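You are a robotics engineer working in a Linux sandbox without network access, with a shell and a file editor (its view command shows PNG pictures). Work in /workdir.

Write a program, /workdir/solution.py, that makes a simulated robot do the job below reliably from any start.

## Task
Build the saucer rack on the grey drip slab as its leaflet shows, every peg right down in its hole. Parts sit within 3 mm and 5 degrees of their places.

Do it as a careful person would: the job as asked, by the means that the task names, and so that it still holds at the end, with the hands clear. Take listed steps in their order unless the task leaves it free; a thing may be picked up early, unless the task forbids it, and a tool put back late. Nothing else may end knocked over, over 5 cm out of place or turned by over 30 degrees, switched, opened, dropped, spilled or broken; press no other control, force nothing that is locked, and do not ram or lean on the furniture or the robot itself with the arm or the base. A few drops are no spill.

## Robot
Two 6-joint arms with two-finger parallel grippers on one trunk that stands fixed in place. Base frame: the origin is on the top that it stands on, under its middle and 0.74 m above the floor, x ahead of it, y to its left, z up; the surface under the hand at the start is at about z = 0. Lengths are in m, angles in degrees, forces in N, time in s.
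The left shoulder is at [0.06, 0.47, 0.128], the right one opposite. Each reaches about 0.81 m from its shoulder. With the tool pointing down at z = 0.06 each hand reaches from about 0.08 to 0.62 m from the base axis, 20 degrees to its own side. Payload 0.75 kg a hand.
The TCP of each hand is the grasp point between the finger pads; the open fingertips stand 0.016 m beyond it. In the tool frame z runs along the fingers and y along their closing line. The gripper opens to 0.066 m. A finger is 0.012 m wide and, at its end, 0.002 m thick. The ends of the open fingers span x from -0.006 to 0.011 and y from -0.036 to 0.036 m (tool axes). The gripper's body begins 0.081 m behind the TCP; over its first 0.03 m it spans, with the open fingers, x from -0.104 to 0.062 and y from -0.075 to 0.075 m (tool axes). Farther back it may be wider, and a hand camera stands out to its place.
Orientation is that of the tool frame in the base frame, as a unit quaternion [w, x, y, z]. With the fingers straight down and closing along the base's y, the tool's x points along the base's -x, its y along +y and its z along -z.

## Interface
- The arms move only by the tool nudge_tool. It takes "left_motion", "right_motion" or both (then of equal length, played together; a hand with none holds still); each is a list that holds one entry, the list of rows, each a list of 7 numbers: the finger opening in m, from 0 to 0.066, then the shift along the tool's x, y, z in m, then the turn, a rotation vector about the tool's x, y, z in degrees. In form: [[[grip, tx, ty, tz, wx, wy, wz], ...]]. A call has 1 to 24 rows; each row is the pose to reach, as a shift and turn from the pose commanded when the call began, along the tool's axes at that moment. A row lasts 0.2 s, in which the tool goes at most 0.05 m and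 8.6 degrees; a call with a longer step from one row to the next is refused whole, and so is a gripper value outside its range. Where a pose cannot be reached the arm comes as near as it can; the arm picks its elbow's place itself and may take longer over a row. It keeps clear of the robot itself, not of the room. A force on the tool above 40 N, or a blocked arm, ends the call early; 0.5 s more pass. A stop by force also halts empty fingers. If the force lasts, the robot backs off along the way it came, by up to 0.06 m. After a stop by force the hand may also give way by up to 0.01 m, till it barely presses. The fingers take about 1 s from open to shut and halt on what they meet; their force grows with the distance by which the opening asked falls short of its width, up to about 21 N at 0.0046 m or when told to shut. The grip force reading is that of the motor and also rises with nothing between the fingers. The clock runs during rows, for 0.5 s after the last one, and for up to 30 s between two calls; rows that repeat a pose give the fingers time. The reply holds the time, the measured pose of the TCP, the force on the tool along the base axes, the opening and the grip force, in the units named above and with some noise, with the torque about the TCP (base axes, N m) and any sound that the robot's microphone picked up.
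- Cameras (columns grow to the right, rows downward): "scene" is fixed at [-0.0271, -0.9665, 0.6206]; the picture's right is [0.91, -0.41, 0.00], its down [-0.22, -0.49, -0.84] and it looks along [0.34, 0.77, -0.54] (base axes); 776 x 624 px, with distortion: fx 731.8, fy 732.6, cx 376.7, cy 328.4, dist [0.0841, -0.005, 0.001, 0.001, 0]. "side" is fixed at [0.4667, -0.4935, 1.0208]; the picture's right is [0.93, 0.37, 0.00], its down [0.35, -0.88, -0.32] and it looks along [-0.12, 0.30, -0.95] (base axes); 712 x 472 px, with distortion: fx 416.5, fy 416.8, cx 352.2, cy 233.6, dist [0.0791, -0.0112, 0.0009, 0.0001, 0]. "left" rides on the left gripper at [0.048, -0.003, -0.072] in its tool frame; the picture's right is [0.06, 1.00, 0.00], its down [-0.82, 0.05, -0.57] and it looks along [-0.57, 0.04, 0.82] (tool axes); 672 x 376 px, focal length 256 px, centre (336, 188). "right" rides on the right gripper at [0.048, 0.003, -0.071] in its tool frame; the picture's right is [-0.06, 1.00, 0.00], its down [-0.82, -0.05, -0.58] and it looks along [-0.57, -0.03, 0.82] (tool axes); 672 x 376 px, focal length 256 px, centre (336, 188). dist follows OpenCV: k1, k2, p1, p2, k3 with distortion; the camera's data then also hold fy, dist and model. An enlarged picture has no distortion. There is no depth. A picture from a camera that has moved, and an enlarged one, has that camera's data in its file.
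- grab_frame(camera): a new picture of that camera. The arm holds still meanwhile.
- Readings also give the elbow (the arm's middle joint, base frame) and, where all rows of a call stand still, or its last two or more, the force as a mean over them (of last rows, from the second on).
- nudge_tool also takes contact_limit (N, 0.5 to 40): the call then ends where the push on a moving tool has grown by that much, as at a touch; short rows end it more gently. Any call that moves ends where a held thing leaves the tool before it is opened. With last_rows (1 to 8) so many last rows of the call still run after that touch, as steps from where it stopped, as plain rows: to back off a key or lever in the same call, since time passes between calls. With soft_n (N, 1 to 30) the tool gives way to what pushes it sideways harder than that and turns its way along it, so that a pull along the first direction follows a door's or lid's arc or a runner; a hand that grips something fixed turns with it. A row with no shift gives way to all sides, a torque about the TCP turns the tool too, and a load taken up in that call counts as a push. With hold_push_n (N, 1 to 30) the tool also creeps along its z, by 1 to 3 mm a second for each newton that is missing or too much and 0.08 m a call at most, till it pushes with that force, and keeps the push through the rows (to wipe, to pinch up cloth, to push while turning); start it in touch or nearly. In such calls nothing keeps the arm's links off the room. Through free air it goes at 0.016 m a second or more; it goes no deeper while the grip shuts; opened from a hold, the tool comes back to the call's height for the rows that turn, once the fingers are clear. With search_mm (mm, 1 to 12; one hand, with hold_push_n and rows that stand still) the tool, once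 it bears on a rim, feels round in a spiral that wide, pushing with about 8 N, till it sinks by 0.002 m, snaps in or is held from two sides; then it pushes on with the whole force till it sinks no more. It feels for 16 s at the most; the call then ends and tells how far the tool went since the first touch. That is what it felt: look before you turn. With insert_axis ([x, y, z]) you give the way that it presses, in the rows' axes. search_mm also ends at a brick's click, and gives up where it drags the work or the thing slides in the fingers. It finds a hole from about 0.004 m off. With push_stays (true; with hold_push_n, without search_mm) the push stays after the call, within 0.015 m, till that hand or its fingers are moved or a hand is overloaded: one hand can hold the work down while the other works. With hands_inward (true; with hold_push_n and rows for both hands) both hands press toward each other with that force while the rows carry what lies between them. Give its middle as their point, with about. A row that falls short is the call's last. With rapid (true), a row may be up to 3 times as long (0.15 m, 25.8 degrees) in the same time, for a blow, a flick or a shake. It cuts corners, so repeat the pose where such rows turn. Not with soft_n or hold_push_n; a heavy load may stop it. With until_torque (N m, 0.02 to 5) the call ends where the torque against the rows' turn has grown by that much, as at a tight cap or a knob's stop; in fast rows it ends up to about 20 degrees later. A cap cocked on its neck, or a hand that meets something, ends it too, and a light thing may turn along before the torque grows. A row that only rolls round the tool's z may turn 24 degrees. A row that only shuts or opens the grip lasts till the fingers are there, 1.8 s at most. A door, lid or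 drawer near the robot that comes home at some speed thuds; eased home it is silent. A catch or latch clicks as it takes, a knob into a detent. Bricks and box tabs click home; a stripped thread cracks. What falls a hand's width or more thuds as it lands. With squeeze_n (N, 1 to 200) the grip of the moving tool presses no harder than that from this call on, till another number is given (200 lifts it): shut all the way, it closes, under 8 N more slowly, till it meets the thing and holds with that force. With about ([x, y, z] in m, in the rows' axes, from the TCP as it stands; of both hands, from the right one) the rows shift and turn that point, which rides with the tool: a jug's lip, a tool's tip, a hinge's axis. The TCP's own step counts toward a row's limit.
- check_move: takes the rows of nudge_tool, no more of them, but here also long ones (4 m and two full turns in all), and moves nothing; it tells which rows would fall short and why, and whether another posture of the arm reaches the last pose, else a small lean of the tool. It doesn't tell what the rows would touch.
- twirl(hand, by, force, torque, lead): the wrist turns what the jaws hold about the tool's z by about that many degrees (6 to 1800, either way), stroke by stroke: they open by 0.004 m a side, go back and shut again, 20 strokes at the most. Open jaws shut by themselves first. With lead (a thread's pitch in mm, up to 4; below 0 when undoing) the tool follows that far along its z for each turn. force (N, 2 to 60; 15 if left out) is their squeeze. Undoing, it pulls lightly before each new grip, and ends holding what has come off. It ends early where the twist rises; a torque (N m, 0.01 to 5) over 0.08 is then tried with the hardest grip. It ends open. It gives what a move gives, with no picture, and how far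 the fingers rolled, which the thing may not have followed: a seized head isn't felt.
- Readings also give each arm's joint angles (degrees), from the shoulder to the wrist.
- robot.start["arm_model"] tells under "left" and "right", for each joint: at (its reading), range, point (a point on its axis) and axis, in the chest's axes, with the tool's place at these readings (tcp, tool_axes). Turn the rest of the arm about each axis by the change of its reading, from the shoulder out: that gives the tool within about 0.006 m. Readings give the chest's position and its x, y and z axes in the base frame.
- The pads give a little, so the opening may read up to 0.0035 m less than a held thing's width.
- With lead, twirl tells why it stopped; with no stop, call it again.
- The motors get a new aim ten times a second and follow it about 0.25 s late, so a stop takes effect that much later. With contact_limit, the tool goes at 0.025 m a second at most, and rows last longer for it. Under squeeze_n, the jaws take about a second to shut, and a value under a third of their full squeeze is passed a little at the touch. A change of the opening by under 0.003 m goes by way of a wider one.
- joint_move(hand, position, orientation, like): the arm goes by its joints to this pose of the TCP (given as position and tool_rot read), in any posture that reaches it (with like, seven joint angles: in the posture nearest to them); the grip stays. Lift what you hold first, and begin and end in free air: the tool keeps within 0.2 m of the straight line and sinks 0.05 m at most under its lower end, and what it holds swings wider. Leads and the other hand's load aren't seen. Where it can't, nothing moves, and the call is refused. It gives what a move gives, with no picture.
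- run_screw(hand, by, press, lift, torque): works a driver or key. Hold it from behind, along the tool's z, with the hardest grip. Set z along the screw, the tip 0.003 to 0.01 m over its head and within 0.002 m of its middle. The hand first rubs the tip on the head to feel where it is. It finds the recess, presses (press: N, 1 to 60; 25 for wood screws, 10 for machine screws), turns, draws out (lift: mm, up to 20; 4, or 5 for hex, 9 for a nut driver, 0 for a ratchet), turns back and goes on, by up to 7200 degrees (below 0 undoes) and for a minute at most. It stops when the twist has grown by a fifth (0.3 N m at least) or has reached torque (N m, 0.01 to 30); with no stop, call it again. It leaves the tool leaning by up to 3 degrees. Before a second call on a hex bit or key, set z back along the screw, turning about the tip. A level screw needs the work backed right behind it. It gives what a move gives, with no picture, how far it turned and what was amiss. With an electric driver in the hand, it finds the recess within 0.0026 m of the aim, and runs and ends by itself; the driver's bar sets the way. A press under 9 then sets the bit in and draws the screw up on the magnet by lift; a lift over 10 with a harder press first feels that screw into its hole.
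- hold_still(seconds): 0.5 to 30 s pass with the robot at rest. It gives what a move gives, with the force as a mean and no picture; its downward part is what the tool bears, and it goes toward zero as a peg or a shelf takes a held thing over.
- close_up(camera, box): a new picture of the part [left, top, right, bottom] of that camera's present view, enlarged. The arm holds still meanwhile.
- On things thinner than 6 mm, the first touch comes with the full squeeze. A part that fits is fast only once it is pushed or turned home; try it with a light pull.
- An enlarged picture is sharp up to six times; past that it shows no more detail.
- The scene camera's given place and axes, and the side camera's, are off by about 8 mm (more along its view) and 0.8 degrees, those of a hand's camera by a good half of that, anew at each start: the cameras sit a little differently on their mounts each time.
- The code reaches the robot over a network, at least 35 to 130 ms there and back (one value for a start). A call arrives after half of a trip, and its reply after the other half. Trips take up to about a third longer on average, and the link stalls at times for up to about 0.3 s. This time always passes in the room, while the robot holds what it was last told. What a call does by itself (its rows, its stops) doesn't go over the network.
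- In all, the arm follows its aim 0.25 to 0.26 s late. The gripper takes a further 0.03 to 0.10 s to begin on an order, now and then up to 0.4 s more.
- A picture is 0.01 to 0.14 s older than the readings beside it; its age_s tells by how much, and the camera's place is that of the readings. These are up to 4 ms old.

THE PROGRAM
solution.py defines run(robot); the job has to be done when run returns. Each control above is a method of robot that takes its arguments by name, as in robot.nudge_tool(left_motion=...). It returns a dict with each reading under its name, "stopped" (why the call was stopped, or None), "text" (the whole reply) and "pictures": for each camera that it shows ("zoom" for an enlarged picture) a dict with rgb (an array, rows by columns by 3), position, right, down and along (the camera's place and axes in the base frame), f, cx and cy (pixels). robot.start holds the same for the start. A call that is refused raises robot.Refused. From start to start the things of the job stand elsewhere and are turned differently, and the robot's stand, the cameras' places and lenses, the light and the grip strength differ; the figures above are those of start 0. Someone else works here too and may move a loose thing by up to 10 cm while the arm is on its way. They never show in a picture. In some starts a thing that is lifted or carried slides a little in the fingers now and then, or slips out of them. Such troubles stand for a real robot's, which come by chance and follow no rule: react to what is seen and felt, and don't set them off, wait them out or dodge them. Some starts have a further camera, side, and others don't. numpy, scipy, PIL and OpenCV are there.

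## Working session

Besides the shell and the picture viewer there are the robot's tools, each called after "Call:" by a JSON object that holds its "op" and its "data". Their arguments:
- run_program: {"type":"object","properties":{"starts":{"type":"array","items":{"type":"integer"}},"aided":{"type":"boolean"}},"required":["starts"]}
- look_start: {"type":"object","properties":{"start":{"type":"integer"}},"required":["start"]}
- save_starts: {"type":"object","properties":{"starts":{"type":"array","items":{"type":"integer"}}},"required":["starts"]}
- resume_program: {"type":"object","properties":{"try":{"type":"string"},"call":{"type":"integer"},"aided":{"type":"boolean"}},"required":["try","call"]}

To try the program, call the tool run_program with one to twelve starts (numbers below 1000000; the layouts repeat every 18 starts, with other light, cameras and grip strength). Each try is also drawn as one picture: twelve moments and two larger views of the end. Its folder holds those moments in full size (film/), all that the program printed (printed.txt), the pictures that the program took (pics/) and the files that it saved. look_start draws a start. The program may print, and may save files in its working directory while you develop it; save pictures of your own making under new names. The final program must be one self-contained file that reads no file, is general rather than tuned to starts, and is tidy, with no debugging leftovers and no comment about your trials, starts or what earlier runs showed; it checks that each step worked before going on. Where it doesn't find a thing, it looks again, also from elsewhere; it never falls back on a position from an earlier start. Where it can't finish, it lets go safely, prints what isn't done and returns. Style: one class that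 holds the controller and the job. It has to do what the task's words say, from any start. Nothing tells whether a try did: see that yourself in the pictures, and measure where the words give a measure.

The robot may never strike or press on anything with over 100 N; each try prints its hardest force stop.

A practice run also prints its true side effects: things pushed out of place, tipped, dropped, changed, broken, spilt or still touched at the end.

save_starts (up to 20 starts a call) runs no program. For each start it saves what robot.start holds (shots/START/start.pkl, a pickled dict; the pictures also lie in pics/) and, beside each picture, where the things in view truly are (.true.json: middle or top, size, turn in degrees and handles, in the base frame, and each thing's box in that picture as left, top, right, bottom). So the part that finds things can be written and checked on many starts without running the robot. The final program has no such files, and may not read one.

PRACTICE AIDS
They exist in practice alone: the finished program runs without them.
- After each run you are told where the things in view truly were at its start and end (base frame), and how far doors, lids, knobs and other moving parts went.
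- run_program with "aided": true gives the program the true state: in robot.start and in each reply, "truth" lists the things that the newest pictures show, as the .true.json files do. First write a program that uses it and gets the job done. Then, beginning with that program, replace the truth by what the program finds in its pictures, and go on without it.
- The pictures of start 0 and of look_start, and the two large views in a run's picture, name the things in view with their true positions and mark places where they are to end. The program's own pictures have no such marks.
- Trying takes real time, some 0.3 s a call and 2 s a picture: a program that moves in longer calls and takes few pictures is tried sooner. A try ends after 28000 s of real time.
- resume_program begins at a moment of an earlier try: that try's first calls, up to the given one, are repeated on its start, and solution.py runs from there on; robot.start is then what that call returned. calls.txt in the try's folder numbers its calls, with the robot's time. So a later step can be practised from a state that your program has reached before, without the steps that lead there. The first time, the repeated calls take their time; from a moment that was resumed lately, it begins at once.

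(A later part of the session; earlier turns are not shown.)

```bash
cd /workdir && sed -n 400,730p src/a_base.py
```

```text
        return (warm < -0.07 * light) & (warm > -0.35 * light) & (light > 0.27) & (green < 0.06)
    if colour == TEAL:
        return (green > 0.12 * light) & (warm < 0.1 * light) & (-warm < 1.4 * green)
    contrast = cv2.morphologyEx(light, cv2.MORPH_GRADIENT, np.ones((5, 5), np.uint8))
    return (light > 0.6) & (np.abs(warm) < 0.07) & (np.abs(green) < 0.05) & (contrast < 0.1)


def project(view, points):
    return view.centre + view.focal * points[..., :2] / np.maximum(points[..., 2:], MM)


def sample(image, pixels):
    pixels = pixels.astype(np.float32)
    return cv2.remap(image, pixels[..., 0], pixels[..., 1], cv2.INTER_LINEAR,
                     borderMode=cv2.BORDER_REPLICATE)


def edge_normals(view, points, tangents, outward):
    """The pixels of edge samples given in the camera frame, and their outward normals."""
    pixels = project(view, points)
    normals = (project(view, points + 1e-4 * tangents) - pixels)[:, ::-1] * [1, -1]
    normals /= np.linalg.norm(normals, axis=1, keepdims=True) + 1e-12
    way = (normals * (project(view, points + 1e-4 * outward) - pixels)).sum(1)
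    return pixels, normals * np.where(way < 0, -1, 1)[:, None]


def pixel_slopes(view, points, normals):
    """How far a sample moves along its normal for each metre that it moves in the camera frame."""
    depth = points[:, 2:]
    return view.focal / depth * np.c_[normals, -(normals * points[:, :2]).sum(1) / depth[:, 0]]


def find_edges(view, pixels, normals, kinds, reach):
    """Along each normal: the offset of the best edge of its kind, and its strength from 0 to 1."""
    half = int(np.ceil(np.max(reach))) + 4
    steps = np.arange(-half, half + 1.0)
    kinds, reach = kinds[:, None], np.reshape(reach, (-1, 1))
    aside = normals[:, ::-1] * [1, -1] * np.select([kinds == SLATE, kinds == HOLE], [3.0, 0.4], 1.0)
    lines = pixels[:, None] + steps[:, None] * normals[:, None]
    warm, green, light = np.moveaxis(
        sum(sample(view.channels, lines + k * aside[:, None]) for k in (-1, 0, 1)) / 3, 2, 0)
    cases = [kinds == WOOD, kinds == SLATE, kinds == TEAL]
    signal = np.select(cases, [warm / 0.1, -warm / 0.06, green / 0.07], -light / 0.12)
    fall = signal[:, 2:-4] - signal[:, 4:-2]
    fall = np.where(kinds == SLATE, (fall + signal[:, 1:-5] - signal[:, 5:-1]) / 2, fall)
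    warmer = (warm[:, 2:-4] - warm[:, 4:-2]) / 0.1
    fall = np.maximum(fall, np.select([kinds == SHADED, kinds == HOLE], [warmer, -warmer], fall))
    hue_in, hue_out = (warm / light)[:, :-6], (warm / light)[:, 6:]
    light_in, green_in = light[:, :-6], green[:, :-6]
    likely = np.select(
        cases + [kinds == HOLE, kinds == SHADED],
        [(hue_in > 0.15) & (hue_out < 0.6 * hue_in),
         (hue_in < -0.06) & (hue_out > -0.07) & (hue_out < 0.12) & (light_in > 0.33) & (green_in < 0.06),
         (green_in > 0.12 * light_in) & (hue_out < 0.15), hue_out > 0.2,
         (light_in < 0.45) | (hue_in > 0.15)],
        (light_in < 0.5) & (hue_in < 0.1))
    steps = steps[3:-3]
    peak = np.zeros(fall.shape, bool)
    peak[:, 1:-1] = (fall[:, 1:-1] >= fall[:, :-2]) & (fall[:, 1:-1] > fall[:, 2:])
    score = np.where(peak & likely & (fall > 0.25) & (np.abs(steps) <= reach + 0.5),
                     np.minimum(fall, 1.5 + 0.1 * fall) * np.exp(-0.5 * (steps / reach) ** 2), 0)
    rows, best = np.arange(len(pixels)), np.clip(score.argmax(1), 1, len(steps) - 2)
    a, b, c = fall[rows, best - 1], fall[rows, best], fall[rows, best + 1]
    offsets = steps[best] + np.clip(0.5 * (a - c) / np.minimum(a - 2 * b + c, -1e-6), -0.5, 0.5)
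    return offsets, np.where(score[rows, best] > 0, np.minimum(b, 1.0), 0.0)


def silhouette(view, bodies):
    """The pixels that convex bodies cover, with a margin. Their corners are in the camera frame."""
    mask = np.zeros(view.size[::-1], np.uint8)
    for corners in bodies:
        pixels = np.clip(project(view, corners), -9e3, 9e3)
        cv2.fillConvexPoly(mask, cv2.convexHull(pixels.astype(np.int32)), 1)
    width = 2 * int(3 + view.focal / 130) + 1
    return cv2.dilate(mask, np.ones((width, width), np.uint8)) > 0


def in_sight(view, pixels, hidden):
    """Which pixels lie in the picture and outside a mask of hidden ones."""
    column, row = np.moveaxis(np.clip(np.rint(pixels), 0, view.size - 1).astype(int), -1, 0)
    return ((pixels > 4) & (pixels < view.size - 5)).all(-1) & ~hidden[row, column]


def in_shadow(points, kinds):
    """The kinds of edge for samples on a held part, given in the tool's frame."""
    deep = (points[..., 2] < 8 * MM) & (np.linalg.norm(points, axis=-1) < 60 * MM)
    return np.where(deep & (kinds == WOOD), SHADED, kinds)


def find_slip(view, mount, kind, local):
    """The held part's pose after the slide and pivot that explain a view best, and what they gain."""
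    seen = inverse(mount) @ local
    points, tangents, outward, kinds = outline(kind, inverse(seen)[:3, 3], np.ptp(bounds(kind), 0).max() / 50)
    normals = edge_normals(view, apply(seen, points), tangents @ seen[:3, :3].T, outward @ seen[:3, :3].T)[1]
    slides = np.mgrid[-6:7:2, 0:1, -24:25].reshape(3, -1).T * MM
    best, still = (-np.inf, None), 0
    for pivot in np.arange(-14, 15) * DEG:
        turned = pose(PAD) @ from_step([0, 0, 0, 0, pivot, 0]) @ pose(-PAD) @ local
        moved = apply(turned, points) + slides[:, None]
        ahead = apply(inverse(mount), moved)
        pixels, margin = project(view, ahead), normals * 0.8 * MM * view.focal / ahead[..., 2:]
        inner, outer = sample(view.channels, pixels - margin), sample(view.channels, pixels + margin)
        warmer, darker = (inner - outer)[..., 0] / 0.12, (outer - inner)[..., 2] / 0.15
        role = in_shadow(moved, kinds)
        edge = np.where(role == WOOD, warmer, np.maximum(darker, np.where(role == HOLE, -warmer, warmer)))
        empty = (role != HOLE) & (inner[..., 2] > 0.45) & (inner[..., 0] < 0.08 * inner[..., 2])
        scores = (np.where(empty, -2, np.clip(edge, 0, 1) - 1) * in_sight(view, pixels, view.hidden)).sum(1)
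        scores -= np.abs(slides / MM) @ (0.5, 0, 0.15) + 0.15 * abs(pivot) / DEG
        still = still if pivot else scores[len(slides) // 2]
        if scores.max() > best[0]:
            best = scores.max(), shifted(turned, slides[scores.argmax()])
    return best[1], best[0] - still


def fit_mount(view, given, gap):
    """The camera's true pose on the hand, from the fingers' outlines, and the share of them found."""
    pieces = []
    for side in (-1, 1):
        for (start, end, out), count in zip(FINGER_EDGES, (24, 8, 24)):
            start, end = finger_points([start, end], gap, side)
            margin = 2 * MM / np.linalg.norm(end - start)
            pieces.append((np.linspace(start, end, 101)[np.linspace(100 * margin, 100 - 100 * margin,
                                                                    count).astype(int)],
                           np.tile(end - start, (count, 1)), np.tile(out, (count, 1)) * [1, side, 1]))
    points, tangents, outward = (np.concatenate(column) for column in zip(*pieces))

    def seen_from(mount):
        local = apply(inverse(mount), points)
        return (local, *edge_normals(view, local, tangents @ mount[:3, :3], outward @ mount[:3, :3]))

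    local, _, normals = seen_from(given)
    shifts = np.mgrid[-12:13:1.5, -12:13:1.5, -15:16:3].reshape(3, -1).T * MM
    pixels = project(view, local - (shifts @ given[:3, :3])[:, None])
    light = np.clip(view.channels[..., 2], 0.3, 0.55)
    contrast = sum(sample(light, pixels + d * normals) - sample(light, pixels - d * normals) for d in (3, 6))
    step = np.r_[shifts[contrast.sum(1).argmax()] @ given[:3, :3], 0, 0, 0]
    for reach in (10, 7, 4, 3, 2, 2):
        local, pixels, normals = seen_from(given @ from_step(step))
        offsets, strength = find_edges(view, pixels, normals, np.full(len(pixels), DARK), reach)
        slopes = pixel_slopes(view, local, normals)
        jacobian = -np.c_[slopes, np.cross(local, slopes)]
        weighted = jacobian.T * strength / (1 + (3 * offsets / reach) ** 2) / 0.3 ** 2
        prior = np.diag(spread(5, 0.35) ** -2.0)
        step += np.linalg.solve(weighted @ jacobian + prior, weighted @ offsets - prior @ step)
    return given @ from_step(step), np.mean((strength > 0) & (np.abs(offsets) < 1))


# ---------------------------------------------------------------- maps of the table

def beyond_footprint(kind, points):
    """How far points, given in a part's frame, lie outside the area that it stands on."""
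    half = bounds(kind)[1][:2]
    if SHAPES[kind].boxes:
        return (np.abs(points[..., :2]) - half).max(-1)
    return np.linalg.norm(points[..., :2], axis=-1) - half[0]


def kernel_offsets(kind):
    """The offsets of the cells of a map that a part and its surroundings can cover."""
    size = int(np.linalg.norm(bounds(kind)[1][:2]) / CELL) + 6
    return np.moveaxis(np.mgrid[-size:size + 1, -size:size + 1], 0, -1) * CELL


def best_footprint(share, kind):
    """The place on a map that a part's footprint fits best, and the contrast with its surroundings."""
    offsets, best = kernel_offsets(kind), (-np.inf, None)
    for yaw in np.arange(0, np.pi, 2.5 * DEG) if SHAPES[kind].boxes else [0.0]:
        beyond = beyond_footprint(kind, offsets @ turn(yaw * UP)[:2, :2])
        inner, ring = beyond < 0, (beyond > 3 * MM) & (beyond < 10 * MM)
        kernel = np.float32(inner / inner.sum() - 0.7 * ring / ring.sum())
        scores = cv2.filter2D(np.float32(share), -1, kernel, borderType=cv2.BORDER_CONSTANT)
        if scores.max() > best[0]:
            best = scores.max(), flat(*CELLS[np.unravel_index(scores.argmax(), scores.shape)][:2], 0, yaw)
    return best


def poses_along(points, kind):
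    """The poses in which a part could lie along a heap of points."""
    middle = points.mean(0)
    axis = np.linalg.svd(points - middle, full_matrices=False)[2][0]
    middle = middle + axis * np.percentile((points - middle) @ axis, [2, 98]).mean()
    side = np.cross(UP + 1e-6, axis)
    side /= np.linalg.norm(side)
    lying = pose(middle, np.c_[axis, side, np.cross(axis, side)])
    turns = [(0, 0, 0), (90, 0, 0)] if SHAPES[kind].boxes else [(0, 90, 0), (0, -90, 0)]
    return [lying @ pose(rotation=turn(np.array(angles) * DEG)) @ pose(-np.mean(bounds(kind), 0))
            for angles in turns]


def triangulate(first, second):
    """The points in the room where the features of two views agree."""
    pairs = cv2.BFMatcher().knnMatch(first.codes, second.codes, k=2)
    best = np.array([(a.queryIdx, a.trainIdx) for a, b in pairs if a.distance < 0.8 * b.distance], int)
    a, b = first.rays[best.reshape(-1, 2)[:, 0]], second.rays[best.reshape(-1, 2)[:, 1]]
    normal, baseline = np.cross(a, b), second.eye - first.eye
    sine = np.linalg.norm(normal, axis=1) + 1e-9
    depth = (np.cross(baseline, b) * normal).sum(1) / sine ** 2
    good = (sine > 0.15) & (np.abs(normal @ baseline) < 2.5 * MM * sine) & (depth > 0.1) & (depth < 0.7)
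    return first.eye + a[good] * depth[good, None]


def leaning_card(points):
    """The corners of a solid around the leaning card that most of these points lie on, or None."""
    terms = np.c_[np.ones(len(points)), points[:, 1:]]
    trios = np.random.default_rng(0).integers(len(points), size=(400, 3))
    planes = (np.linalg.pinv(terms[trios]) @ points[trios, :1])[..., 0]
    near = (np.abs(planes @ terms.T - points[:, 0]) < 3 * MM) & (np.abs(planes[:, 2:] - 0.7) < 0.6)
    on_card = near[near.sum(1).argmax()]
    if on_card.sum() < 12:
        return None
    plane = np.linalg.lstsq(terms[on_card], points[on_card, 0], rcond=None)[0]
    low, high = points[on_card].min(0) - 0.025, points[on_card].max(0) + 0.025
    return np.array([(x, y, z) for y in (low[1], high[1]) for z in (0, max(high[2], 0.2))
                     for x in (plane @ (1, y, z), high[0] + 0.2)])


# ---------------------------------------------------------------- solids

def solid(corners):
    """A convex solid as the planes of its faces and points along its edges."""
    hull = ConvexHull(corners)
    edges = {tuple(sorted(np.delete(face, k)))
             for index, face in enumerate(hull.simplices) for k in range(3)
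             if hull.equations[index, :3] @ hull.equations[hull.neighbors[index, k], :3] < 0.999}
    points = [np.linspace(a, b, 2 + int(np.linalg.norm(b - a) / (8 * MM))) for a, b in hull.points[list(edges)]]
    return Record(planes=np.unique(hull.equations.round(5), axis=0),
                  points=np.unique(np.concatenate(points).round(5), axis=0))


def block(low, high):
    return [(x, y, z) for x in (low[0], high[0]) for y in (low[1], high[1]) for z in (low[2], high[2])]


def prism(x, y, foot, top, radius, sides=8):
    rim = circle(np.array([x, y, 0.0]), radius / np.cos(np.pi / sides), sides, WOOD)[0]
    return np.r_[rim + foot * UP, rim + top * UP]


@cache
def part_solids(kind):
    shape = SHAPES[kind]
    corners = [block(*box) for box in shape.boxes]
    corners += [prism(*rod[:5], sides=16 if rod[4] > 10 else 8) for rod in shape.rods]
    if kind == "slab":
        corners = [block((-158, -62, 0), (158, 62, 12)), prism(RING_X / MM, 0, 12, 18, 32)]
    return [solid(np.array(points) * MM) for points in corners]


@cache
def hand_solids(gap_mm):
    return ([solid(finger_points(hull, gap_mm * MM, side)) for side in (-1, 1) for hull in FINGER_HULLS]
            + [solid(np.array(block(*box)) * MM) for box in HAND_BOXES])


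def joined(placed):
    """One body made of (pose, solids) pairs."""
    planes = [piece.planes @ inverse(frame) for frame, pieces in placed for piece in pieces]
    return Record(planes=np.concatenate(planes), starts=np.cumsum([0] + [len(rows) for rows in planes[:-1]]),
                  points=np.concatenate([apply(frame, piece.points) for frame, pieces in placed
                                         for piece in pieces]))


def nearest(body, points):
    """A lower bound for the distance of points from a body; negative for a point inside it."""
    heights = body.planes[:, :3] @ points.T + body.planes[:, 3:]
    return np.maximum.reduceat(heights, body.starts).min(initial=np.inf)


def clearance(hand, tool, room):
    """The gap between a body that rides on the tool and the room, at a pose of the tool."""
    own, others = apply(tool, hand.points), apply(inverse(tool), room.points)
    close = ((others > hand.points.min(0) - 0.03) & (others < hand.points.max(0) + 0.03)).all(1)
    lowest = own[np.argsort(own[:, 2])[:250]]
    return min(nearest(hand, others[close]), nearest(room, lowest), lowest[0, 2] + 4 * MM)


# ---------------------------------------------------------------- grips

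def opening(kind):
    return min((HANDLING[kind].width + 12) * MM, OPEN)


def feet_of(kind):
    return np.outer(HANDLING[kind].feet, (MM, 0, 0))


@cache
def twins(kind, with_flips=False):
    """The turns that leave a part looking the same: about its upright axis, or also end over end."""
    turns = [flat(0, 0, 0, yaw) for yaw in np.arange(0, 360, 180 if SHAPES[kind].boxes else 15) * DEG]
    if with_flips and kind in ("rail", "bar", "short peg"):
        flip = from_step([0, 0, sum(bounds(kind))[2], np.pi, 0, 0])
        turns += [flip @ twin for twin in turns]
    return turns


@cache
def holds(kind):
    """The tool's possible poses in a part's frame, with their costs, cheapest first."""
    result = []
    for rank, point in enumerate(np.array(HANDLING[kind].points) * MM):
        for pitch in PITCHES:
            hold = pose(point - pointing_down(0, pitch) @ PAD, pointing_down(0, pitch))
            cost = 0.3 * rank + 2 * abs(pitch)
            if "peg" in kind:
                foot = inverse(hold)[:3, 3] - CAMERA_SPOT
                cost += 3 * (pitch < 0) + 3 * (np.arctan2(-foot[0], foot[2]) < 4 * DEG)
            result.append((cost, hold))
    return sorted(result, key=lambda pair: pair[0])


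def above_floor(tool, place, kind):
    """A tool pose, raised so that the fingertips stay above whatever a part at this place lies on."""
    floor = min(apply(place, piece.points)[:, 2].min() for piece in part_solids(kind))
    tips = apply(tool, np.array(FINGER_HULLS[0][:4]) * MM)[:, 2].min()
    return shifted(tool, max(0, floor + 1.5 * MM - tips) * UP)


def new_seat(kind, parent, local, depth, facing=None):
    """A place for a part. Where there is a choice, the fingers close across the facing direction."""
    return Record(kind=kind, parent=parent, local=local, depth=depth * MM, facing=facing)


def leaflet_steps():
    """The kind and the place on the slab of each part, in the order of the leaflet."""
    sides = (RAIL_Y, -RAIL_Y)
    steps = [("rail", flat(RAIL_X, y, SLAB_TOP)) for y in sides]
    for kind, holes in (("short peg", SHORT_HOLES), ("tall peg", TALL_HOLES)):
        steps += [(kind, flat(RAIL_X + x, y, SLAB_TOP)) for y in sides for x in holes]
    steps += [("bar", flat(RAIL_X + x, 0, SLAB_TOP + SHOULDER, 90 * DEG)) for x in TALL_HOLES]
    return steps + [("cup", flat(RING_X, 0, SLAB_TOP))]
```

```bash
cd /workdir && cat src/b_class.py src/c_see.py
```

```text
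# ---------------------------------------------------------------- the robot and the job

class RackBuilder:
    """Holds the arms, the estimate of the scene and the steps of the job."""

    def __init__(self, robot):
        self.robot = robot
        self.covariance = np.zeros((0, 0))
        self.frames, self.parts, self.seats, self.cards, self.avoided = [], [], [], [], []
        self.slab, self.unfound, self.bare = None, None, np.zeros(CELLS.shape[:2])
        self.right, self.left = self.new_arm("right"), self.new_arm("left")

    # ------------------------------------------------------------ the estimate

    def new_slot(self, deviation):
        size = len(self.covariance)
        self.covariance = np.pad(self.covariance, (0, 6))
        self.covariance[size:, size:] = np.diag(deviation ** 2)
        return slice(size, size + 6)

    def new_frame(self, parent, local, deviation, **fields):
        """A frame of the estimate. Its pose is that of its parent, times link, times local."""
        frame = Record(slot=self.new_slot(deviation), parent=parent, link=np.eye(4), local=local, **fields)
        self.frames.append(frame)
        return frame

    def new_part(self, kind, parent, local, deviation):
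        part = self.new_frame(parent, local, deviation, kind=kind)
        self.parts.append(part)
        return part

    def forget(self, part):
        """Drops a part from the estimate, with all that stands in it."""
        self.parts = [other for other in self.parts if other is not part and other.parent is not part]

    def known(self, kind):
        return [part for part in self.parts if part.kind == kind]

    def missing(self):
        return [kind for kind, count in COUNTS.items() for _ in range(count - len(self.known(kind)))]

    def attach(self, frame, parent, local, deviation, about=None):
        """Gives a frame a new parent and forgets what was known about it."""
        frame.parent, frame.local = parent, local
        self.covariance[frame.slot] = self.covariance[:, frame.slot] = 0
        self.loosen(frame, deviation, about)

    def loosen(self, frame, deviation, about=None):
        """Adds doubt about a frame's pose, in its own axes or in those of a pose in its parent."""
        spreads = adjoint(np.eye(4) if about is None else inverse(frame.local) @ about) * deviation
        self.covariance[frame.slot, frame.slot] += spreads @ spreads.T

    def where(self, frame):
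        return np.eye(4) if frame is None else self.where(frame.parent) @ frame.link @ frame.local

    def twists(self, frame):
        """How a frame moves in the world (shift of the origin, turn) with each entry of the state."""
        if frame is None:
            return np.zeros((6, len(self.covariance)))
        result = self.twists(frame.parent)
        result[:, frame.slot] = adjoint(self.where(frame))
        if frame is self.right or frame is self.left:
            _, axes, points = forward(frame, frame.joints + frame.offsets)
            result[:, frame.offset_slot] = (adjoint(frame.parent.local)
                                            @ np.c_[np.cross(points, axes), axes].T)
        return result

    def amend(self, step):
        for frame in self.frames:
            frame.local = frame.local @ from_step(step[frame.slot])
        for arm in (self.right, self.left):
            arm.offsets = arm.offsets + step[arm.offset_slot]
            arm.link = forward(arm, arm.joints + arm.offsets)[0]

    def set_joints(self, arm, joints):
        """Takes a joint reading. The arm's local pose is its play, which fades as the arm moves."""
        kept = np.exp(-np.linalg.norm(joints - arm.joints) / (40 * DEG))
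        arm.local = from_step(kept * to_step(arm.local))
        self.covariance[arm.slot] *= kept
        self.covariance[:, arm.slot] *= kept
        self.loosen(arm, np.sqrt(1 - kept ** 2) * ARM_PLAY)
        arm.joints, arm.link = joints, forward(arm, joints + arm.offsets)[0]

    def new_arm(self, name):
        start = self.robot.start
        model = start["arm_model"][name]
        points = np.array(model["point"])
        shoulder, upper = points[1] + start["chest position"], points[3] - points[1]
        crank = np.arctan2(upper @ np.cross(model["axis"][1], UP), upper[2]) - model["at"][1] * DEG
        base = self.new_frame(None, pose(shoulder), BASE_ERROR)
        arm = self.new_frame(base, np.eye(4), ARM_PLAY, name=name, shoulder=shoulder, held=None, camera=None)
        arm.upper = np.linalg.norm(upper) * np.array([np.sin(crank), 0, np.cos(crank)])
        arm.fore, arm.hand = np.linalg.norm(points[5] - points[3]), np.linalg.norm(model["tcp"] - points[5])
        arm.limits = np.delete(model["range"], 2, 0) * DEG + [4 * DEG, -4 * DEG]
        arm.limits[4, 0] = 12 * DEG
        arm.offsets, arm.offset_slot = np.zeros(6), self.new_slot(JOINT_ERROR)
        reading = pose(model["tcp"] + shoulder - points[1], nearest_rotation(np.transpose(model["tool_axes"])))
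        arm.joints = backward(arm, shifted(reading, -shoulder))
        arm.link = forward(arm, arm.joints)[0]
        arm.given_mount = inverse(reading) @ camera_pose(start["pictures"][name])
        arm.gap, arm.grip = start[name + "_finger_gap"], OPEN
        arm.aim, arm.band = arm.joints.copy(), DEAD_BAND.copy()
        arm.doubt = np.array([np.diag([band, 0.3 * band]) ** 2 for band in DEAD_BAND])
        return arm

    def tool_at(self, arm, joints):
        """The true tool pose at these joint readings."""
        return arm.parent.local @ forward(arm, joints + arm.offsets)[0] @ arm.local

    def joints_for(self, arm, tool):
        """The joint readings at which the tool truly has this pose, or None where it is out of reach."""
        joints = backward(arm, inverse(arm.parent.local) @ tool @ inverse(arm.local)) - arm.offsets
        usable = (joints > arm.limits[:, 0]).all() and (joints < arm.limits[:, 1]).all()
        return joints if usable and joints[2] > LEAST_BEND else None

    # ------------------------------------------------------------ moving an arm

    def call(self, control, **arguments):
        try:
            return getattr(self.robot, control)(**arguments)
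        except self.robot.Refused as refusal:
            raise RuntimeError(f"{control} was refused: {refusal}") from refusal

    def take_reading(self, arm, reply):
        w, x, y, z = reply[arm.name + "_tool_rot"]
        tool = pose(reply[arm.name + "_position"] - arm.shoulder, Rotation.from_quat([x, y, z, w]).as_matrix())
        self.set_joints(arm, backward(arm, tool))
        arm.gap = reply[arm.name + "_finger_gap"]

    def send(self, arm, aims, grips=None, **options):
        """Plays one row for each aim of the joints. Raises RuntimeError if the call is cut short."""
        grips = [arm.grip] * len(aims) if grips is None else grips
        for first in range(0, len(aims), 24):
            origin, rows = inverse(forward(arm, arm.aim)[0]), []
            for aim, grip in zip(aims[first:first + 24], grips[first:first + 24]):
                step = to_step(origin @ forward(arm, aim)[0])
                rows.append([float(grip), *step[:3].tolist(), *(step[3:] / DEG).tolist()])
            reply = self.call("nudge_tool", **{arm.name + "_motion": [rows]}, **options)
            arm.aim, arm.grip = aim, grip
            self.take_reading(arm, reply)
            if reply["stopped"] or "out of reach" in reply["text"]:
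                arm.aim = arm.joints.copy()
                arm.doubt[:, 0, 0] = (1.5 * DEG) ** 2
                raise RuntimeError(f"the {arm.name} arm was stopped: {reply['stopped'] or 'out of reach'}")
            if arm.held and not arm.grip and not self.holds_it(arm, arm.held):
                raise RuntimeError(f"the {arm.held.kind} has left the fingers")
        return reply

    def holds_it(self, arm, part):
        return -4.5 < arm.gap / MM - HANDLING[part.kind].width < 2

    def follow(self, arm, legs, speed=1.0, free=True, **options):
        """Moves along legs of joint positions, with each joint's aim ahead by its band of friction."""
        def tool_of(joints):
            return forward(arm, joints)[0]

        start = reached = arm.joints
        aims, way = [], np.zeros(6)
        for leg in legs:
            for point in paced([reached, *leg], tool_of, speed):
                moving = np.abs(point - reached) > 0.04 * DEG
                way, reached = np.where(moving, np.sign(point - reached), way), np.where(moving, point, reached)
                aims += [reached + way * arm.band] if aims else [start + way * arm.band, reached + way * arm.band]
        reply = self.send(arm, within_row_limits([arm.aim, *aims, aims[-1]], tool_of), **options)
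        change = 0.01 * np.linalg.norm(reached - start)
        arm.doubt += np.diag([change + 0.04 * DEG, 0.3 * change + 0.01 * DEG]) ** 2
        if free:
            if reply[arm.name + "_wrist_force"][2] > 10 and (self.where(arm) - self.tool_at(arm, reached))[2, 3] > 0.006:
                raise RuntimeError(f"the {arm.name} hand has met something on its way down")
            self.learn_friction(arm, way, 0.1 * DEG + 0.15 * np.linalg.norm(aims[-1] - aims[-2]))
        return reply

    def learn_friction(self, arm, way, scatter):
        """Refines each joint's aim and band from how far it trails the aim after a free move."""
        arm.aim = arm.aim.copy()
        for joint in np.flatnonzero(way):
            slope, doubt = np.array([1.0, way[joint]]), arm.doubt[joint]
            gain = doubt @ slope / (slope @ doubt @ slope + scatter ** 2)
            surprise = arm.aim[joint] - arm.joints[joint] - way[joint] * arm.band[joint]
            arm.aim[joint] -= gain[0] * surprise
            arm.band[joint] = max(arm.band[joint] + gain[1] * surprise, 0)
            arm.doubt[joint] = doubt - np.outer(gain, slope @ doubt)

    def straight(self, arm, start, goal):
        """The joint positions along a straight line of the tool, or None if one is out of reach."""
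        distance, angle = apart(start, goal)
        count = 1 + int(distance / (8 * MM) + angle / (5 * DEG))
        path = [self.leaning_into_reach(arm, between(start, goal, (k + 1) / count)) for k in range(count)]
        return None if any(joints is None for joints in path) else path

    def go_straight(self, arm, goal, speed=0.5, free=True, **options):
        path = self.straight(arm, self.where(arm), goal)
        if path is None:
            raise RuntimeError(f"the {arm.name} hand cannot reach its goal")
        return self.follow(arm, [path], speed, free, **options)

    def unfold(self, arm, goal):
        """Takes a stretched arm to a pose by its joints, since the tool cannot be steered from there."""
        joints = self.joints_for(arm, goal)
        tool = shifted(forward(arm, joints)[0], arm.shoulder)
        x, y, z, w = Rotation.from_matrix(tool[:3, :3]).as_quat().tolist()
        self.take_reading(arm, self.call("joint_move", hand=arm.name, position=tool[:3, 3].tolist(),
                                         orientation=[w, x, y, z], like=[0, 0, 0, 90, 0, 90, 0]))
        arm.aim = joints

    def set_grip(self, arm, opening):
        """Opens or shuts the fingers while the joints rest in the middle of their bands."""
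        relax = within_row_limits([arm.aim, arm.joints], lambda joints: forward(arm, joints)[0])
        return self.send(arm, [*relax, *[arm.joints] * 3], [arm.grip] * len(relax) + [opening] * 3)
    # ------------------------------------------------------------ seeing

    def calibrate_camera(self, arm):
        """Finds the camera's true place on the hand from the outlines of the open fingers."""
        picture = self.call("grab_frame", camera=arm.name)["pictures"][arm.name]
        arm.white = table_white(picture["rgb"])
        mount, share = fit_mount(make_view(picture, arm.white), arm.given_mount, arm.gap)
        if share > 0.5:
            arm.camera = self.new_frame(arm, mount, spread(0.25, 0.2))

    def take_view(self, arm, box=None):
        """A picture of the hand camera, or an enlarged part of it, with the arm's state at that time."""
        if box is None:
            picture = self.call("grab_frame", camera=arm.name)["pictures"][arm.name]
        else:
            picture = self.call("close_up", camera=arm.name, box=box)["pictures"]["zoom"]
        view = make_view(picture, arm.white)
        view.arm, view.joints = arm, arm.joints
        view.covered = silhouette(view, [apply(inverse(arm.camera.local), finger_points(hull, arm.gap, side))
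                                         for hull in FINGER_HULLS for side in (-1, 1)])
        view.hidden = view.covered
        return view

    def camera_of(self, view):
        return self.tool_at(view.arm, view.joints) @ view.arm.camera.local

    def edge_samples(self, view, part):
        """The samples of a part's edges that this view should show, in the part's frame."""
        camera = self.camera_of(view)
        seen = inverse(camera) @ self.where(part)
        eye = inverse(seen)[:3, 3]
        distance = np.linalg.norm(eye - np.clip(eye, *bounds(part.kind)))
        points, tangents, outward, kinds = outline(part.kind, eye, max(5 * distance / view.focal, 0.5 * MM))
        if part is view.arm.held:
            kinds = in_shadow(apply(part.local, points), kinds)
        local = apply(seen, points)
        pixels, normals = edge_normals(view, local, tangents @ seen[:3, :3].T, outward @ seen[:3, :3].T)
        keep = (local[:, 2] > 20 * MM) & in_sight(view, pixels, view.covered)
        columns = [column[keep] for column in (points, tangents, outward, kinds)]
        if not keep.any():
            return columns
        depth, kinds = local[keep, 2:], kinds[keep]
        beside = [np.c_[(pixels + d * normals - view.centre)[keep] / view.focal, np.ones(keep.sum())] * depth
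                  for d in (-2.5, 4)]
        clear = np.ones(keep.sum(), bool)
        for other in [part] + [other for other in self.parts if other is not part]:
            back = inverse(self.where(other)) @ camera
            inner, outer = (entry(other.kind, back[:3, 3], rays @ back[:3, :3].T) for rays in beside)
            if other is part:
                clear &= np.isinf(outer) | (kinds == HOLE)
            elif SHAPES[other.kind].edge == WOOD:
                clear &= np.minimum(inner, outer) > np.where((kinds == HOLE) | (kinds == SHADED), 0.985, 1e3)
            else:
                clear &= inner > 0.985
        return [column[clear] for column in columns]

    def measure(self, view, part, samples, doubt):
        """Matches a part's edges with the picture. doubt is the covariance of its pose as seen.

        Returns the information and its pull on that pose, in the part's axes, and which samples match.
        """
        points, tangents, outward, kinds = samples
        seen = inverse(self.camera_of(view)) @ self.where(part)
        local = apply(seen, points)
        pixels, normals = edge_normals(view, local, tangents @ seen[:3, :3].T, outward @ seen[:3, :3].T)
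        slopes = pixel_slopes(view, local, normals) @ seen[:3, :3]
        slopes = np.c_[slopes, np.cross(points, slopes)]
        floor = np.maximum(2.0, EDGE_WIDTH[kinds] * view.focal / local[:, 2])
        reach = np.clip(3 * np.sqrt(np.abs(((slopes @ doubt) * slopes).sum(1))), floor, 12 * floor)
        offsets, strength = find_edges(view, pixels, normals, kinds, reach)
        offsets = offsets - EDGE_BIAS[kinds]
        weights = strength / (1 + (3 * offsets / reach) ** 2) / (0.25 * floor) ** 2
        slopes = np.c_[slopes, np.ones(len(slopes))]
        information, pull = (slopes.T * weights) @ slopes, (slopes.T * weights) @ offsets
        error = MODEL_ERROR * (1 if SHAPES[part.kind].edge == WOOD else 3)
        softening = np.linalg.inv(np.eye(7) + information * error ** 2)
        matched = (strength > 0) & (np.abs(offsets) < 0.75 * floor)
        return (softening @ information)[:6, :6], (softening @ pull)[:6], matched

    def evidence(self, view, samples, doubt, least):
        """The information in a view about the whole state, and its pull on it.

        doubt sets how far edges are looked for. A part counts if the least share of its edges match.
        """
        information, pull = np.zeros(doubt.shape), np.zeros(len(doubt))
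        camera = self.twists(view.arm.camera)
        for part, own in zip(self.parts, samples):
            if len(own[0]) >= 6:
                slopes = adjoint(inverse(self.where(part))) @ (self.twists(part) - camera)
                weight, tug, matched = self.measure(view, part, own, slopes @ doubt @ slopes.T)
                if matched.mean() >= least:
                    information += slopes.T @ weight @ slopes
                    pull += slopes.T @ tug
        return information, pull

    def absorb(self, views):
        """Updates the whole estimate from one arm's views. Of several, each has a play of its own."""
        arm = views[0].arm
        present, play, size = arm.joints, arm.slot, len(self.covariance)
        self.set_joints(arm, views[0].joints)
        total, posterior = np.zeros(size), self.covariance
        for round_, share in enumerate((1.0, 0.7, 0.4, 0.2, 0.1, 0.0, 0.0)):
            if round_ % 2 == 0:
                samples = [[self.edge_samples(view, part) for part in self.parts] for view in views]
            information, pull = np.zeros((size, size)), np.zeros(size)
            for view, own in zip(views, samples):
                arm.joints, arm.link = view.joints, forward(arm, view.joints + arm.offsets)[0]
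                weight, tug = self.evidence(view, own, posterior + share ** 2 * self.covariance,
                                            0.3 * (round_ > 3))
                if len(views) > 1:
                    lost = weight[:, play] @ np.linalg.inv(np.diag(ARM_PLAY ** -2) + weight[play, play])
                    weight, tug = weight - lost @ weight[play], tug - lost @ tug[play]
                information, pull = information + weight, pull + tug
            posterior = np.linalg.solve(np.eye(size) + self.covariance @ information, self.covariance)
            step = posterior @ (pull + information @ total) - total
            self.amend(step)
            total += step
        self.covariance = (posterior + posterior.T) / 2
        self.set_joints(arm, present)

    def agreement(self, views, part, unseen=1.0):
        """The share of a part's edges that the views show where expected; unseen if it is out of sight."""
        matched, kinds = [], []
        for view in views:
            samples = self.edge_samples(view, part)
            if len(samples[0]) >= 6:
                matched += list(self.measure(view, part, samples, np.zeros((6, 6)))[2])
                kinds += list(samples[3])
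        matched, holes = np.array(matched, bool), np.array(kinds) == HOLE
        return min((matched[group].mean() for group in (holes, ~holes) if group.sum() >= 15), default=unseen)

    def look(self, arm, box=None):
        view = self.take_view(arm, box)
        self.absorb([view])
        return view

    def check_load(self, arm):
        """Measures how the held part sits in the fingers now."""
        part = arm.held
        self.loosen(part, CREEP, pose(PAD))
        view = self.look(arm)
        sunk = self.where(part)[2, 3] < bounds("holder")[1][2] + 2 * MM
        self.hide_known([view], (WOOD, TEAL) if sunk else (WOOD,))
        local, gain = find_slip(view, arm.camera.local, part.kind, part.local)
        if gain > 5:
            agreed, unslipped = self.agreement([view], part), (part.local, self.covariance.copy())
            part.local = local
            self.loosen(part, SLIPPED, pose(PAD))
            self.absorb([view])
            if self.agreement([view], part) < agreed + 0.05:
                part.local, self.covariance = unslipped
        if self.agreement([view], part) < 0.3:
            raise RuntimeError(f"the {part.kind} cannot be made out in the fingers")
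        if "peg" in part.kind:
            corners = apply(inverse(arm.camera.local) @ part.local, block(*bounds(part.kind)))
            pixels = np.clip(project(view, corners), 6, view.size - 6)
            self.look(arm, [int(value) for value in (*(pixels.min(0) - 6), *(pixels.max(0) + 6))])
```

```bash
cd /workdir && cat src/d_find.py src/e_plan.py
```

```text
    # ------------------------------------------------------------ finding the parts

    def hide_known(self, views, colours=(WOOD,)):
        """Marks the pixels of each view that the fingers or known parts of these colours account for."""
        for view in views:
            back = inverse(self.camera_of(view))
            bodies = [apply(back @ self.where(part), piece.points) for part in self.parts
                      if SHAPES[part.kind].edge in colours and part is not view.arm.held
                      for piece in part_solids(part.kind)]
            view.hidden = view.covered | silhouette(view, [body for body in bodies if body[:, 2].min() > 0.02])

    def colour_share(self, views, points, colour, least=0.05):
        """For each point, the share of the views with it in sight that show this colour there."""
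        shown, seen = np.zeros(points.shape[:-1]), np.zeros(points.shape[:-1])
        for view in views:
            camera = self.camera_of(view)
            local, rays = apply(inverse(camera), points), points - camera[:3, 3]
            pixels = project(view, local)
            steep = -rays[..., 2] / np.linalg.norm(rays, axis=-1)
            weight = (in_sight(view, pixels, view.hidden) & (local[..., 2] > 0.03)) * np.clip(4 * steep - 2, 0, 1)
            if colour not in view.masks:
                view.masks[colour] = np.float32(colour_mask(view, colour))
            shown += weight * sample(view.masks[colour], pixels)
            seen += weight
        return shown / np.maximum(seen, least)

    def off_cards(self, points):
        """Which points lie clear of the leaflets."""
        free = np.ones(points.shape[:-1], bool)
        for card in self.cards:
            free &= ((points + (0.01, 0, 0)) @ card.planes[:, :3].T + card.planes[:, 3]).max(-1) > 0
        return free

    def find_slab(self, view):
        """Adds the slab and its seats if a view shows it, turned so that its pins are in their places."""
        self.hide_known([view])
        score, place = best_footprint(self.colour_share([view], CELLS + SLAB_TOP * UP, SLATE), "slab")
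        patch = np.mgrid[-12:13, -12:13, 19:20].reshape(3, -1).T
        pins = np.array([patch + (x, y, 0) for x, y, *_ in SHAPES["pins"].rods]) * MM
        choices = [place, place @ flat(0, 0, 0, np.pi)]
        wood = [self.colour_share([view], apply(choice, pins), WOOD).mean() for choice in choices]
        if score > 0.6 and max(wood) > max(0.02, 2 * min(wood)):
            self.slab = self.new_part("slab", None, choices[np.argmax(wood)], ON_TABLE * (8, 8, 1, 1, 1, 3))
            self.new_part("pins", self.slab, np.eye(4), np.zeros(6))
            self.seats = [new_seat(kind, self.slab, local, HANDLING[kind].depth,
                                   place[:3, 1] if "peg" in kind else None) for kind, local in leaflet_steps()]
            self.absorb([view])

    def find_flat(self, views, kind):
        """Adds a part of this kind that rests flat on the table, if the views show one."""
        if "peg" not in kind:
            shares = []
            for height in (2 * MM, min(bounds(kind)[1][2] - 2 * MM, 30 * MM)):
                points = CELLS + height * UP
                share = self.colour_share(views, points, SHAPES[kind].edge)
                if kind == "holder":
                    share += 0.5 * self.colour_share(views, points, WOOD)
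                shares.append(share * self.off_cards(points))
            score, place = best_footprint(np.minimum(*shares), kind)
            if score > 0.3:
                self.new_part(kind, None, place, ON_TABLE)

    def holder_seats(self, kind):
        return [new_seat(kind, holder, flat(*hole), 16) for holder in self.known("holder")
                for hole in HOLDER_HOLES if "peg" in kind]

    def find_seated(self, views, kind):
        """Adds a part of this kind that sits in the holder or in the rack, if the views show one."""
        best = (0.6, None)
        for seat in self.holder_seats(kind) + self.seats:
            if seat.kind == kind and not self.taken(seat):
                core = apply(self.place_of(seat), np.linspace(*HANDLING[kind].core, 12) * MM)
                share = self.colour_share(views, core[None], WOOD, least=1).mean()
                guess = Record(kind=kind, parent=seat.parent, link=np.eye(4), local=seat.local)
                if share > 0.6:
                    best = max(best, (share * self.agreement(views, guess, 0) + 0.3, seat), key=itemgetter(0))
        if best[1]:
            self.new_part(kind, best[1].parent, best[1].local, SEATED)

    def try_pose(self, views, kind, place):
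        """Fits a part to the views from a rough pose: how well it agrees then, and its pose."""
        guess = Record(kind=kind, parent=None, link=np.eye(4), local=place)
        for size in (8, 8, 6, 4, 3, 2, 1, 0.5, 0.5):
            doubt = adjoint(pose(np.mean(bounds(kind), 0))) * spread(size, size)
            information, pull = np.linalg.inv(doubt @ doubt.T), np.zeros(6)
            for view in views:
                samples = self.edge_samples(view, guess)
                if len(samples[0]) >= 6:
                    weight, tug, _ = self.measure(view, guess, samples, doubt @ doubt.T)
                    information, pull = information + weight, pull + tug
            guess.local = guess.local @ from_step(np.linalg.solve(information, pull))
        return self.agreement(views, guess, 0), guess.local

    def can_lie(self, kind, place):
        """Whether a part in this pose would be above the table and inside nothing that is known."""
        body = joined([(np.eye(4), part_solids(kind))])
        middle = apply(place, np.mean(bounds(kind), 0))
        return apply(place, body.points)[:, 2].min() > -3 * MM and nearest(self.room(), middle[None]) > MM

    def find_fallen(self, views, kind):
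        """Adds a part of this kind in any pose, where the views agree on wood that nothing explains."""
        if kind != "holder":
            voxels = np.array([CELLS[::2, ::2] + height * UP for height in np.arange(4, 132, 2 * CELL / MM) * MM])
            stray = [(self.colour_share(views, layer, WOOD, least=2) > 0.75) & self.off_cards(layer)
                     for layer in voxels]
            labels = ndimage.label(ndimage.binary_dilation(stray, iterations=2))[0] * np.array(stray)
            sizes = np.bincount(labels.ravel())[1:]
            fits = [self.try_pose(views, kind, place) for label in np.argsort(-sizes)[:6] if sizes[label] > 15
                    for place in poses_along(voxels[labels == label + 1], kind)]
            score, place = max((fit for fit in fits if self.can_lie(kind, fit[1])), key=itemgetter(0),
                               default=(0, None))
            if score > 0.55:
                self.new_part(kind, None, place, spread(1.5, 1.5))

    def find_cards(self, views):
        """Measures the leaflets that lean behind the parts, so that the hand keeps clear of them."""
        features = []
        for view in views:
            grey = np.clip(200 * view.channels[..., 2], 0, 255).astype(np.uint8)
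            keys, codes = cv2.SIFT_create(contrastThreshold=0.02).detectAndCompute(grey, np.uint8(~view.covered))
            if len(keys) > 2:
                camera = self.camera_of(view)
                rays = np.c_[(cv2.KeyPoint_convert(keys) - 0.25 - view.centre) / view.focal, np.ones(len(keys))]
                rays = rays / np.linalg.norm(rays, axis=1, keepdims=True) @ camera[:3, :3].T
                features.append(Record(codes=codes, rays=rays, eye=camera[:3, 3]))
        points = np.concatenate([np.zeros((0, 3)), *(triangulate(*pair) for pair in combinations(features, 2))])
        points = points[(points[:, 0] > 0.45) & (points[:, 0] < 0.8) & (points[:, 2] > 0.022)]
        points = points[np.argsort(points[:, 1])]
        groups = np.split(points, 1 + np.flatnonzero(np.diff(points[:, 1]) > 0.06))
        cards = [leaning_card(group) for group in groups if len(group) >= 12]
        self.cards = [solid(corners) for corners in cards if corners is not None]

    def review(self, views):
        """Updates the estimate from the views and forgets the parts that they do not bear out."""
        self.absorb(views)
        for part in self.parts:
            if part.kind in COUNTS and self.agreement(views, part) < 0.4:
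                self.forget(part)

    def recognise(self, views):
        """Adds the parts that the views show and that the estimate lacks."""
        for view in views:
            if self.slab is None:
                self.find_slab(view)
        if self.slab is None:
            return
        self.review(views)
        if not self.cards:
            self.find_cards(views)
        for finder in (self.find_flat, self.find_seated, self.find_fallen):
            before = self.missing()
            for kind in before:
                self.hide_known(views)
                finder(views, kind)
            if self.missing() != before:
                self.review(views)
        self.hide_known(views)
        self.bare = np.maximum(self.bare, self.colour_share(views, CELLS, BARE) > 0.5)

    def view_from(self, arm, spots):
        """Views from those of the spots that the hand has room for."""
        views = []
        for x, y, z, yaw, pitch in spots:
            joints = self.leaning_into_reach(arm, pose((x, y, z), pointing_down(yaw * DEG, pitch * DEG)))
            if joints is not None and clearance(self.hand_body(arm), self.tool_at(arm, joints), self.room()) > 0.015:
                self.travel(arm, self.tool_at(arm, joints))
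                if arm.camera is None:
                    self.calibrate_camera(arm)
                if arm.camera is not None:
                    views.append(self.take_view(arm))
        return views

    def search(self):
        """Looks over the table for all that is missing, and again from elsewhere if need be."""
        self.set_grip(self.right, OPEN)
        views = []
        for spots in SEARCH:
            views += self.view_from(self.right, spots)
            self.recognise(views)
            self.unfound = self.missing()
            if not self.unfound:
                break
        if self.slab is None:
            raise LookupError("the drip slab is nowhere to be seen")

    def align(self, view):
        """Starts an arm's calibration anew, with the wrist turned so that outlines lie on their colours."""
        arm = view.arm
        self.attach(arm.parent, None, pose(arm.shoulder), BASE_ERROR)
        self.covariance[arm.offset_slot] = self.covariance[:, arm.offset_slot] = 0
        self.covariance[arm.offset_slot, arm.offset_slot] = np.diag(JOINT_ERROR ** 2)
        arm.offsets, hand = np.zeros(6), pose(arm.hand * UP)
        wrist = self.tool_at(arm, view.joints) @ inverse(hand)
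        turns = Rotation.from_rotvec(np.mgrid[-12:13, -12:13, -12:13].reshape(3, -1).T * DEG).as_matrix()
        scores = np.zeros(len(turns))
        for part in self.parts:
            points, _, outward, kinds = self.edge_samples(view, part)
            mask = cv2.GaussianBlur(np.float32(colour_mask(view, SHAPES[part.kind].edge)), (0, 0), 2)
            for way in (-1, 1) if (kinds != HOLE).any() else ():
                beside = apply(inverse(wrist) @ self.where(part), (points + way * 3 * MM * outward)[kinds != HOLE])
                pixels = project(view, apply(inverse(hand @ arm.camera.local), beside @ turns))
                scores -= way * sample(mask, pixels).sum(1)
        tool = forward(arm, view.joints)[0] @ inverse(hand) @ pose(rotation=turns[scores.argmax()]) @ hand
        arm.offsets = backward(arm, tool) - view.joints

    def ready_left(self):
        """Calibrates the left arm on the parts that the right one has found."""
        self.set_grip(self.left, OPEN)
        views = self.view_from(self.left, LEFT_VIEWS)
        for view in views:
            self.align(view)
            self.absorb([view])
            self.absorb(views)
            if np.median([self.agreement(views, part, 0) for part in self.parts]) > 0.5:
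                return
        raise RuntimeError("the left camera does not make out the parts")
    # ------------------------------------------------------------ planning

    def room(self, without=None):
        """All that the hand must keep clear of, as one body."""
        own = [solid(prism(0.02, 0, 0, 0.35, 0.05))]
        for arm in (self.right, self.left):
            x, y, _ = arm.shoulder
            own += [solid(prism(x, y, 0, 0.022, 0.09)), solid(prism(x, y, 0, 0.35, 0.06))]
        return joined([(np.eye(4), own + self.cards)]
                      + [(self.where(part), part_solids(part.kind)) for part in self.parts if part is not without])

    def hand_body(self, arm):
        """The hand and what it holds, as one body in the tool's frame."""
        load = [(arm.held.local, part_solids(arm.held.kind))] if arm.held else []
        return joined([(np.eye(4), hand_solids(round(arm.gap / MM))), *load])

    def leaning_into_reach(self, arm, tool):
        """The joints for a tool pose, with the tool leant outwards as little as it takes, or None."""
        outward = tool[:3, 3] - arm.shoulder
        axis = np.cross(outward, UP) / np.linalg.norm(outward[:2])
        for lean in np.arange(0, 40, 2) * DEG:
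            joints = self.joints_for(arm, pose(tool[:3, 3], turn(lean * axis) @ tool[:3, :3]))
            if joints is not None:
                return joints
        return None

    def column(self, arm, tool, height):
        """Joint positions from a tool pose straight up to a height, or as far as the arm gets."""
        rise, path = max(height - tool[2, 3], 0), []
        for step in np.linspace(0, rise, 1 + int(np.ceil(rise / 0.015))):
            joints = self.leaning_into_reach(arm, shifted(tool, step * UP))
            if joints is None:
                break
            path.append(joints)
        return path

    def crossings(self, arm, first, last):
        """Ways between two joint positions: the direct one, then ones drawn in towards the shoulder."""
        count = 2 + int(row_lengths([first, last], lambda joints: forward(arm, joints)[0])[0])
        middle = self.tool_at(arm, (first + last) / 2)
        outward = (middle[:3, 3] - arm.shoulder) * (1, 1, 0)
        detours = [self.leaning_into_reach(arm, shifted(middle, (radius / np.linalg.norm(outward) - 1) * outward
                                                        + 0.03 * UP)) for radius in (0.38, 0.28)]
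        share = np.linspace(0, 1, 2 * count)[1:, None]
        for via in [(first + last) / 2, *detours]:
            if via is not None:
                yield first + share * (last - first) + 4 * share * (1 - share) * (via - (first + last) / 2)

    def travel(self, arm, goal):
        """Takes the tool up, across and down to a pose, clear of everything that is known."""
        hand, room, start = self.hand_body(arm), self.room(arm.held), self.where(arm)
        ends = [(tool[:2, 3], min(clearance(hand, tool, room), 3 * MM) - MM) for tool in (start, goal)]
        if ends[1][1] < -4 * MM:
            raise RuntimeError(f"the {arm.name} hand has no room at its goal")

        def spare(path):
            worst = 0
            for tool in (self.tool_at(arm, joints) for joints in path):
                wanted = min(15 * MM, *(gap + 0.2 * np.linalg.norm(tool[:2, 3] - at) for at, gap in ends))
                worst = min(worst, clearance(hand, tool, room) - wanted)
            return worst

        best = (-6 * MM, None)
        for height in max(start[2, 3], goal[2, 3]) + np.arange(0, 0.2, 0.025):
            up, down = self.column(arm, start, height) or [arm.joints], self.column(arm, goal, height)
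            if not down:
                break
            for across in self.crossings(arm, up[-1], down[-1]):
                legs = [leg for leg in (up[1:], list(across), down[-2::-1]) if leg]
                margin = spare(across)
                if margin > best[0]:
                    best = max(best, (min(margin, spare(up[1:] + down[1:])), legs), key=lambda pair: pair[0])
                if best[0] == 0:
                    return self.follow(arm, legs)
        if best[1] is None:
            raise RuntimeError(f"the {arm.name} hand has no clear way")
        return self.follow(arm, best[1], 0.6)

    def best_turn(self, arm, kind, places, hold, room, facing=None):
        """Of the poses that a part may have, the one that suits a hold best: its cost and that pose.

        The hand needs room there and on its way straight up.
        """
        options = []
        for place in places:
            tool = place @ hold
            joints = self.joints_for(arm, tool) if tool[2, 2] < -0.3 else None
            if joints is not None and self.joints_for(arm, shifted(tool, 0.045 * UP)) is not None:
                aside = 0 if facing is None else abs(tool[:3, 1] @ facing)
                strain = max(0, 40 * DEG - joints[2]) + max(0, 30 * DEG - joints[4])
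                failed = sum(np.linalg.norm((tool - other)[:2, 3]) < 0.03 and apart(tool, other)[1] < 20 * DEG
                             for other in self.avoided)
                options.append((0.15 * abs(joints[5]) + aside + 3 * strain + 5 * abs(tool[2, 1]) + failed, place))
        hand, best = joined([(np.eye(4), hand_solids(round(opening(kind) / MM)))]), (np.inf, None)
        for cost, place in sorted(options, key=lambda option: option[0]):
            if cost >= best[0]:
                break
            tool, gap = above_floor(place @ hold, place, kind), np.inf
            for lift in (0, 0.015, 0.03, 0.045):
                gap = min(gap, clearance(hand, shifted(tool, lift * UP), room)) if gap > MM else gap
            cost += 4 * max(0, 1 - gap / (6 * MM)) ** 2
            if gap > MM and cost < best[0]:
                best = cost, place
        return best

    def place_of(self, seat):
        return self.where(seat.parent) @ seat.local

    def plan(self, arm, part, start, seat):
        """The cheapest way for an arm to take a part from a pose to a seat."""
        starts = [start @ twin for twin in twins(part.kind, with_flips=True)]
        goals = [self.place_of(seat) @ twin for twin in twins(part.kind)]
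        room, best = self.room(part), Record(cost=np.inf)
        for cost, hold in holds(part.kind):
            if cost >= best.cost:
                break
            pick_cost, place = self.best_turn(arm, part.kind, starts, hold, room)
            if cost + pick_cost < best.cost:
                cost += pick_cost + self.best_turn(arm, part.kind, goals, hold, room, seat.facing)[0]
                if cost < best.cost:
                    best = Record(cost=cost, arm=arm, part=part, seat=seat, hold=hold,
                                  twin=inverse(start) @ place)
        return best

    def resting_places(self, arm, part):
        """Seats where an arm could put a part down for a while: in the holder, else on bare table."""
        spots = []
        for yaw in np.arange(0, 180, 45) * DEG:
            near = beyond_footprint(part.kind, kernel_offsets(part.kind) @ turn(yaw * UP)[:2, :2]) < 0.012
            bare = cv2.filter2D(self.bare, -1, near / near.sum(), borderType=cv2.BORDER_CONSTANT) > 0.9
            spots += [flat(x, y, 0, yaw) for x, y, _ in CELLS[::15, ::15][bare[::15, ::15]]
                      if 0.1 < x < 0.5 and y > -0.48]
        middle, room = (arm.shoulder + self.right.shoulder) / 2 + (0.25, 0.05, 0), self.room(part)
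        spots.sort(key=lambda spot: np.linalg.norm((spot[:3, 3] - middle)[:2]))
        body = joined([(np.eye(4), part_solids(part.kind))])
        free = (spot for spot in spots if clearance(body, shifted(spot, 8 * MM * UP), room) > 10 * MM)
        seats = [seat for seat in self.holder_seats(part.kind) if not self.taken(seat)]
        seats += [new_seat(part.kind, None, spot, 0) for spot in islice(free, 0, 60, 3)]
        return [seat for seat in seats if all(np.linalg.norm((self.place_of(seat) - tool)[:2, 3]) > 0.03
                                              for tool in self.avoided)]

    def relay(self, part, seat, limit):
        """A move to a resting place from where the right hand can fit a part for less than limit."""
        moves = []
        for arm in (self.right, self.left):
            start, room = self.where(part), self.room(part)
            starts = [start @ twin for twin in twins(part.kind, with_flips=True)]
            if all(cost + self.best_turn(arm, part.kind, starts, hold, room)[0] >= limit
                   for cost, hold in holds(part.kind)):
                continue
            for rest in self.resting_places(arm, part):
                first = self.plan(arm, part, start, rest)
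                if first.cost < limit:
                    second = self.plan(self.right, part, self.place_of(rest), seat)
                    moves += [(first.cost + second.cost, first)] * bool(second.cost < limit)
                if len(moves) > 3:
                    break
            if moves:
                return min(moves, key=lambda move: move[0])[1]
        return None
```

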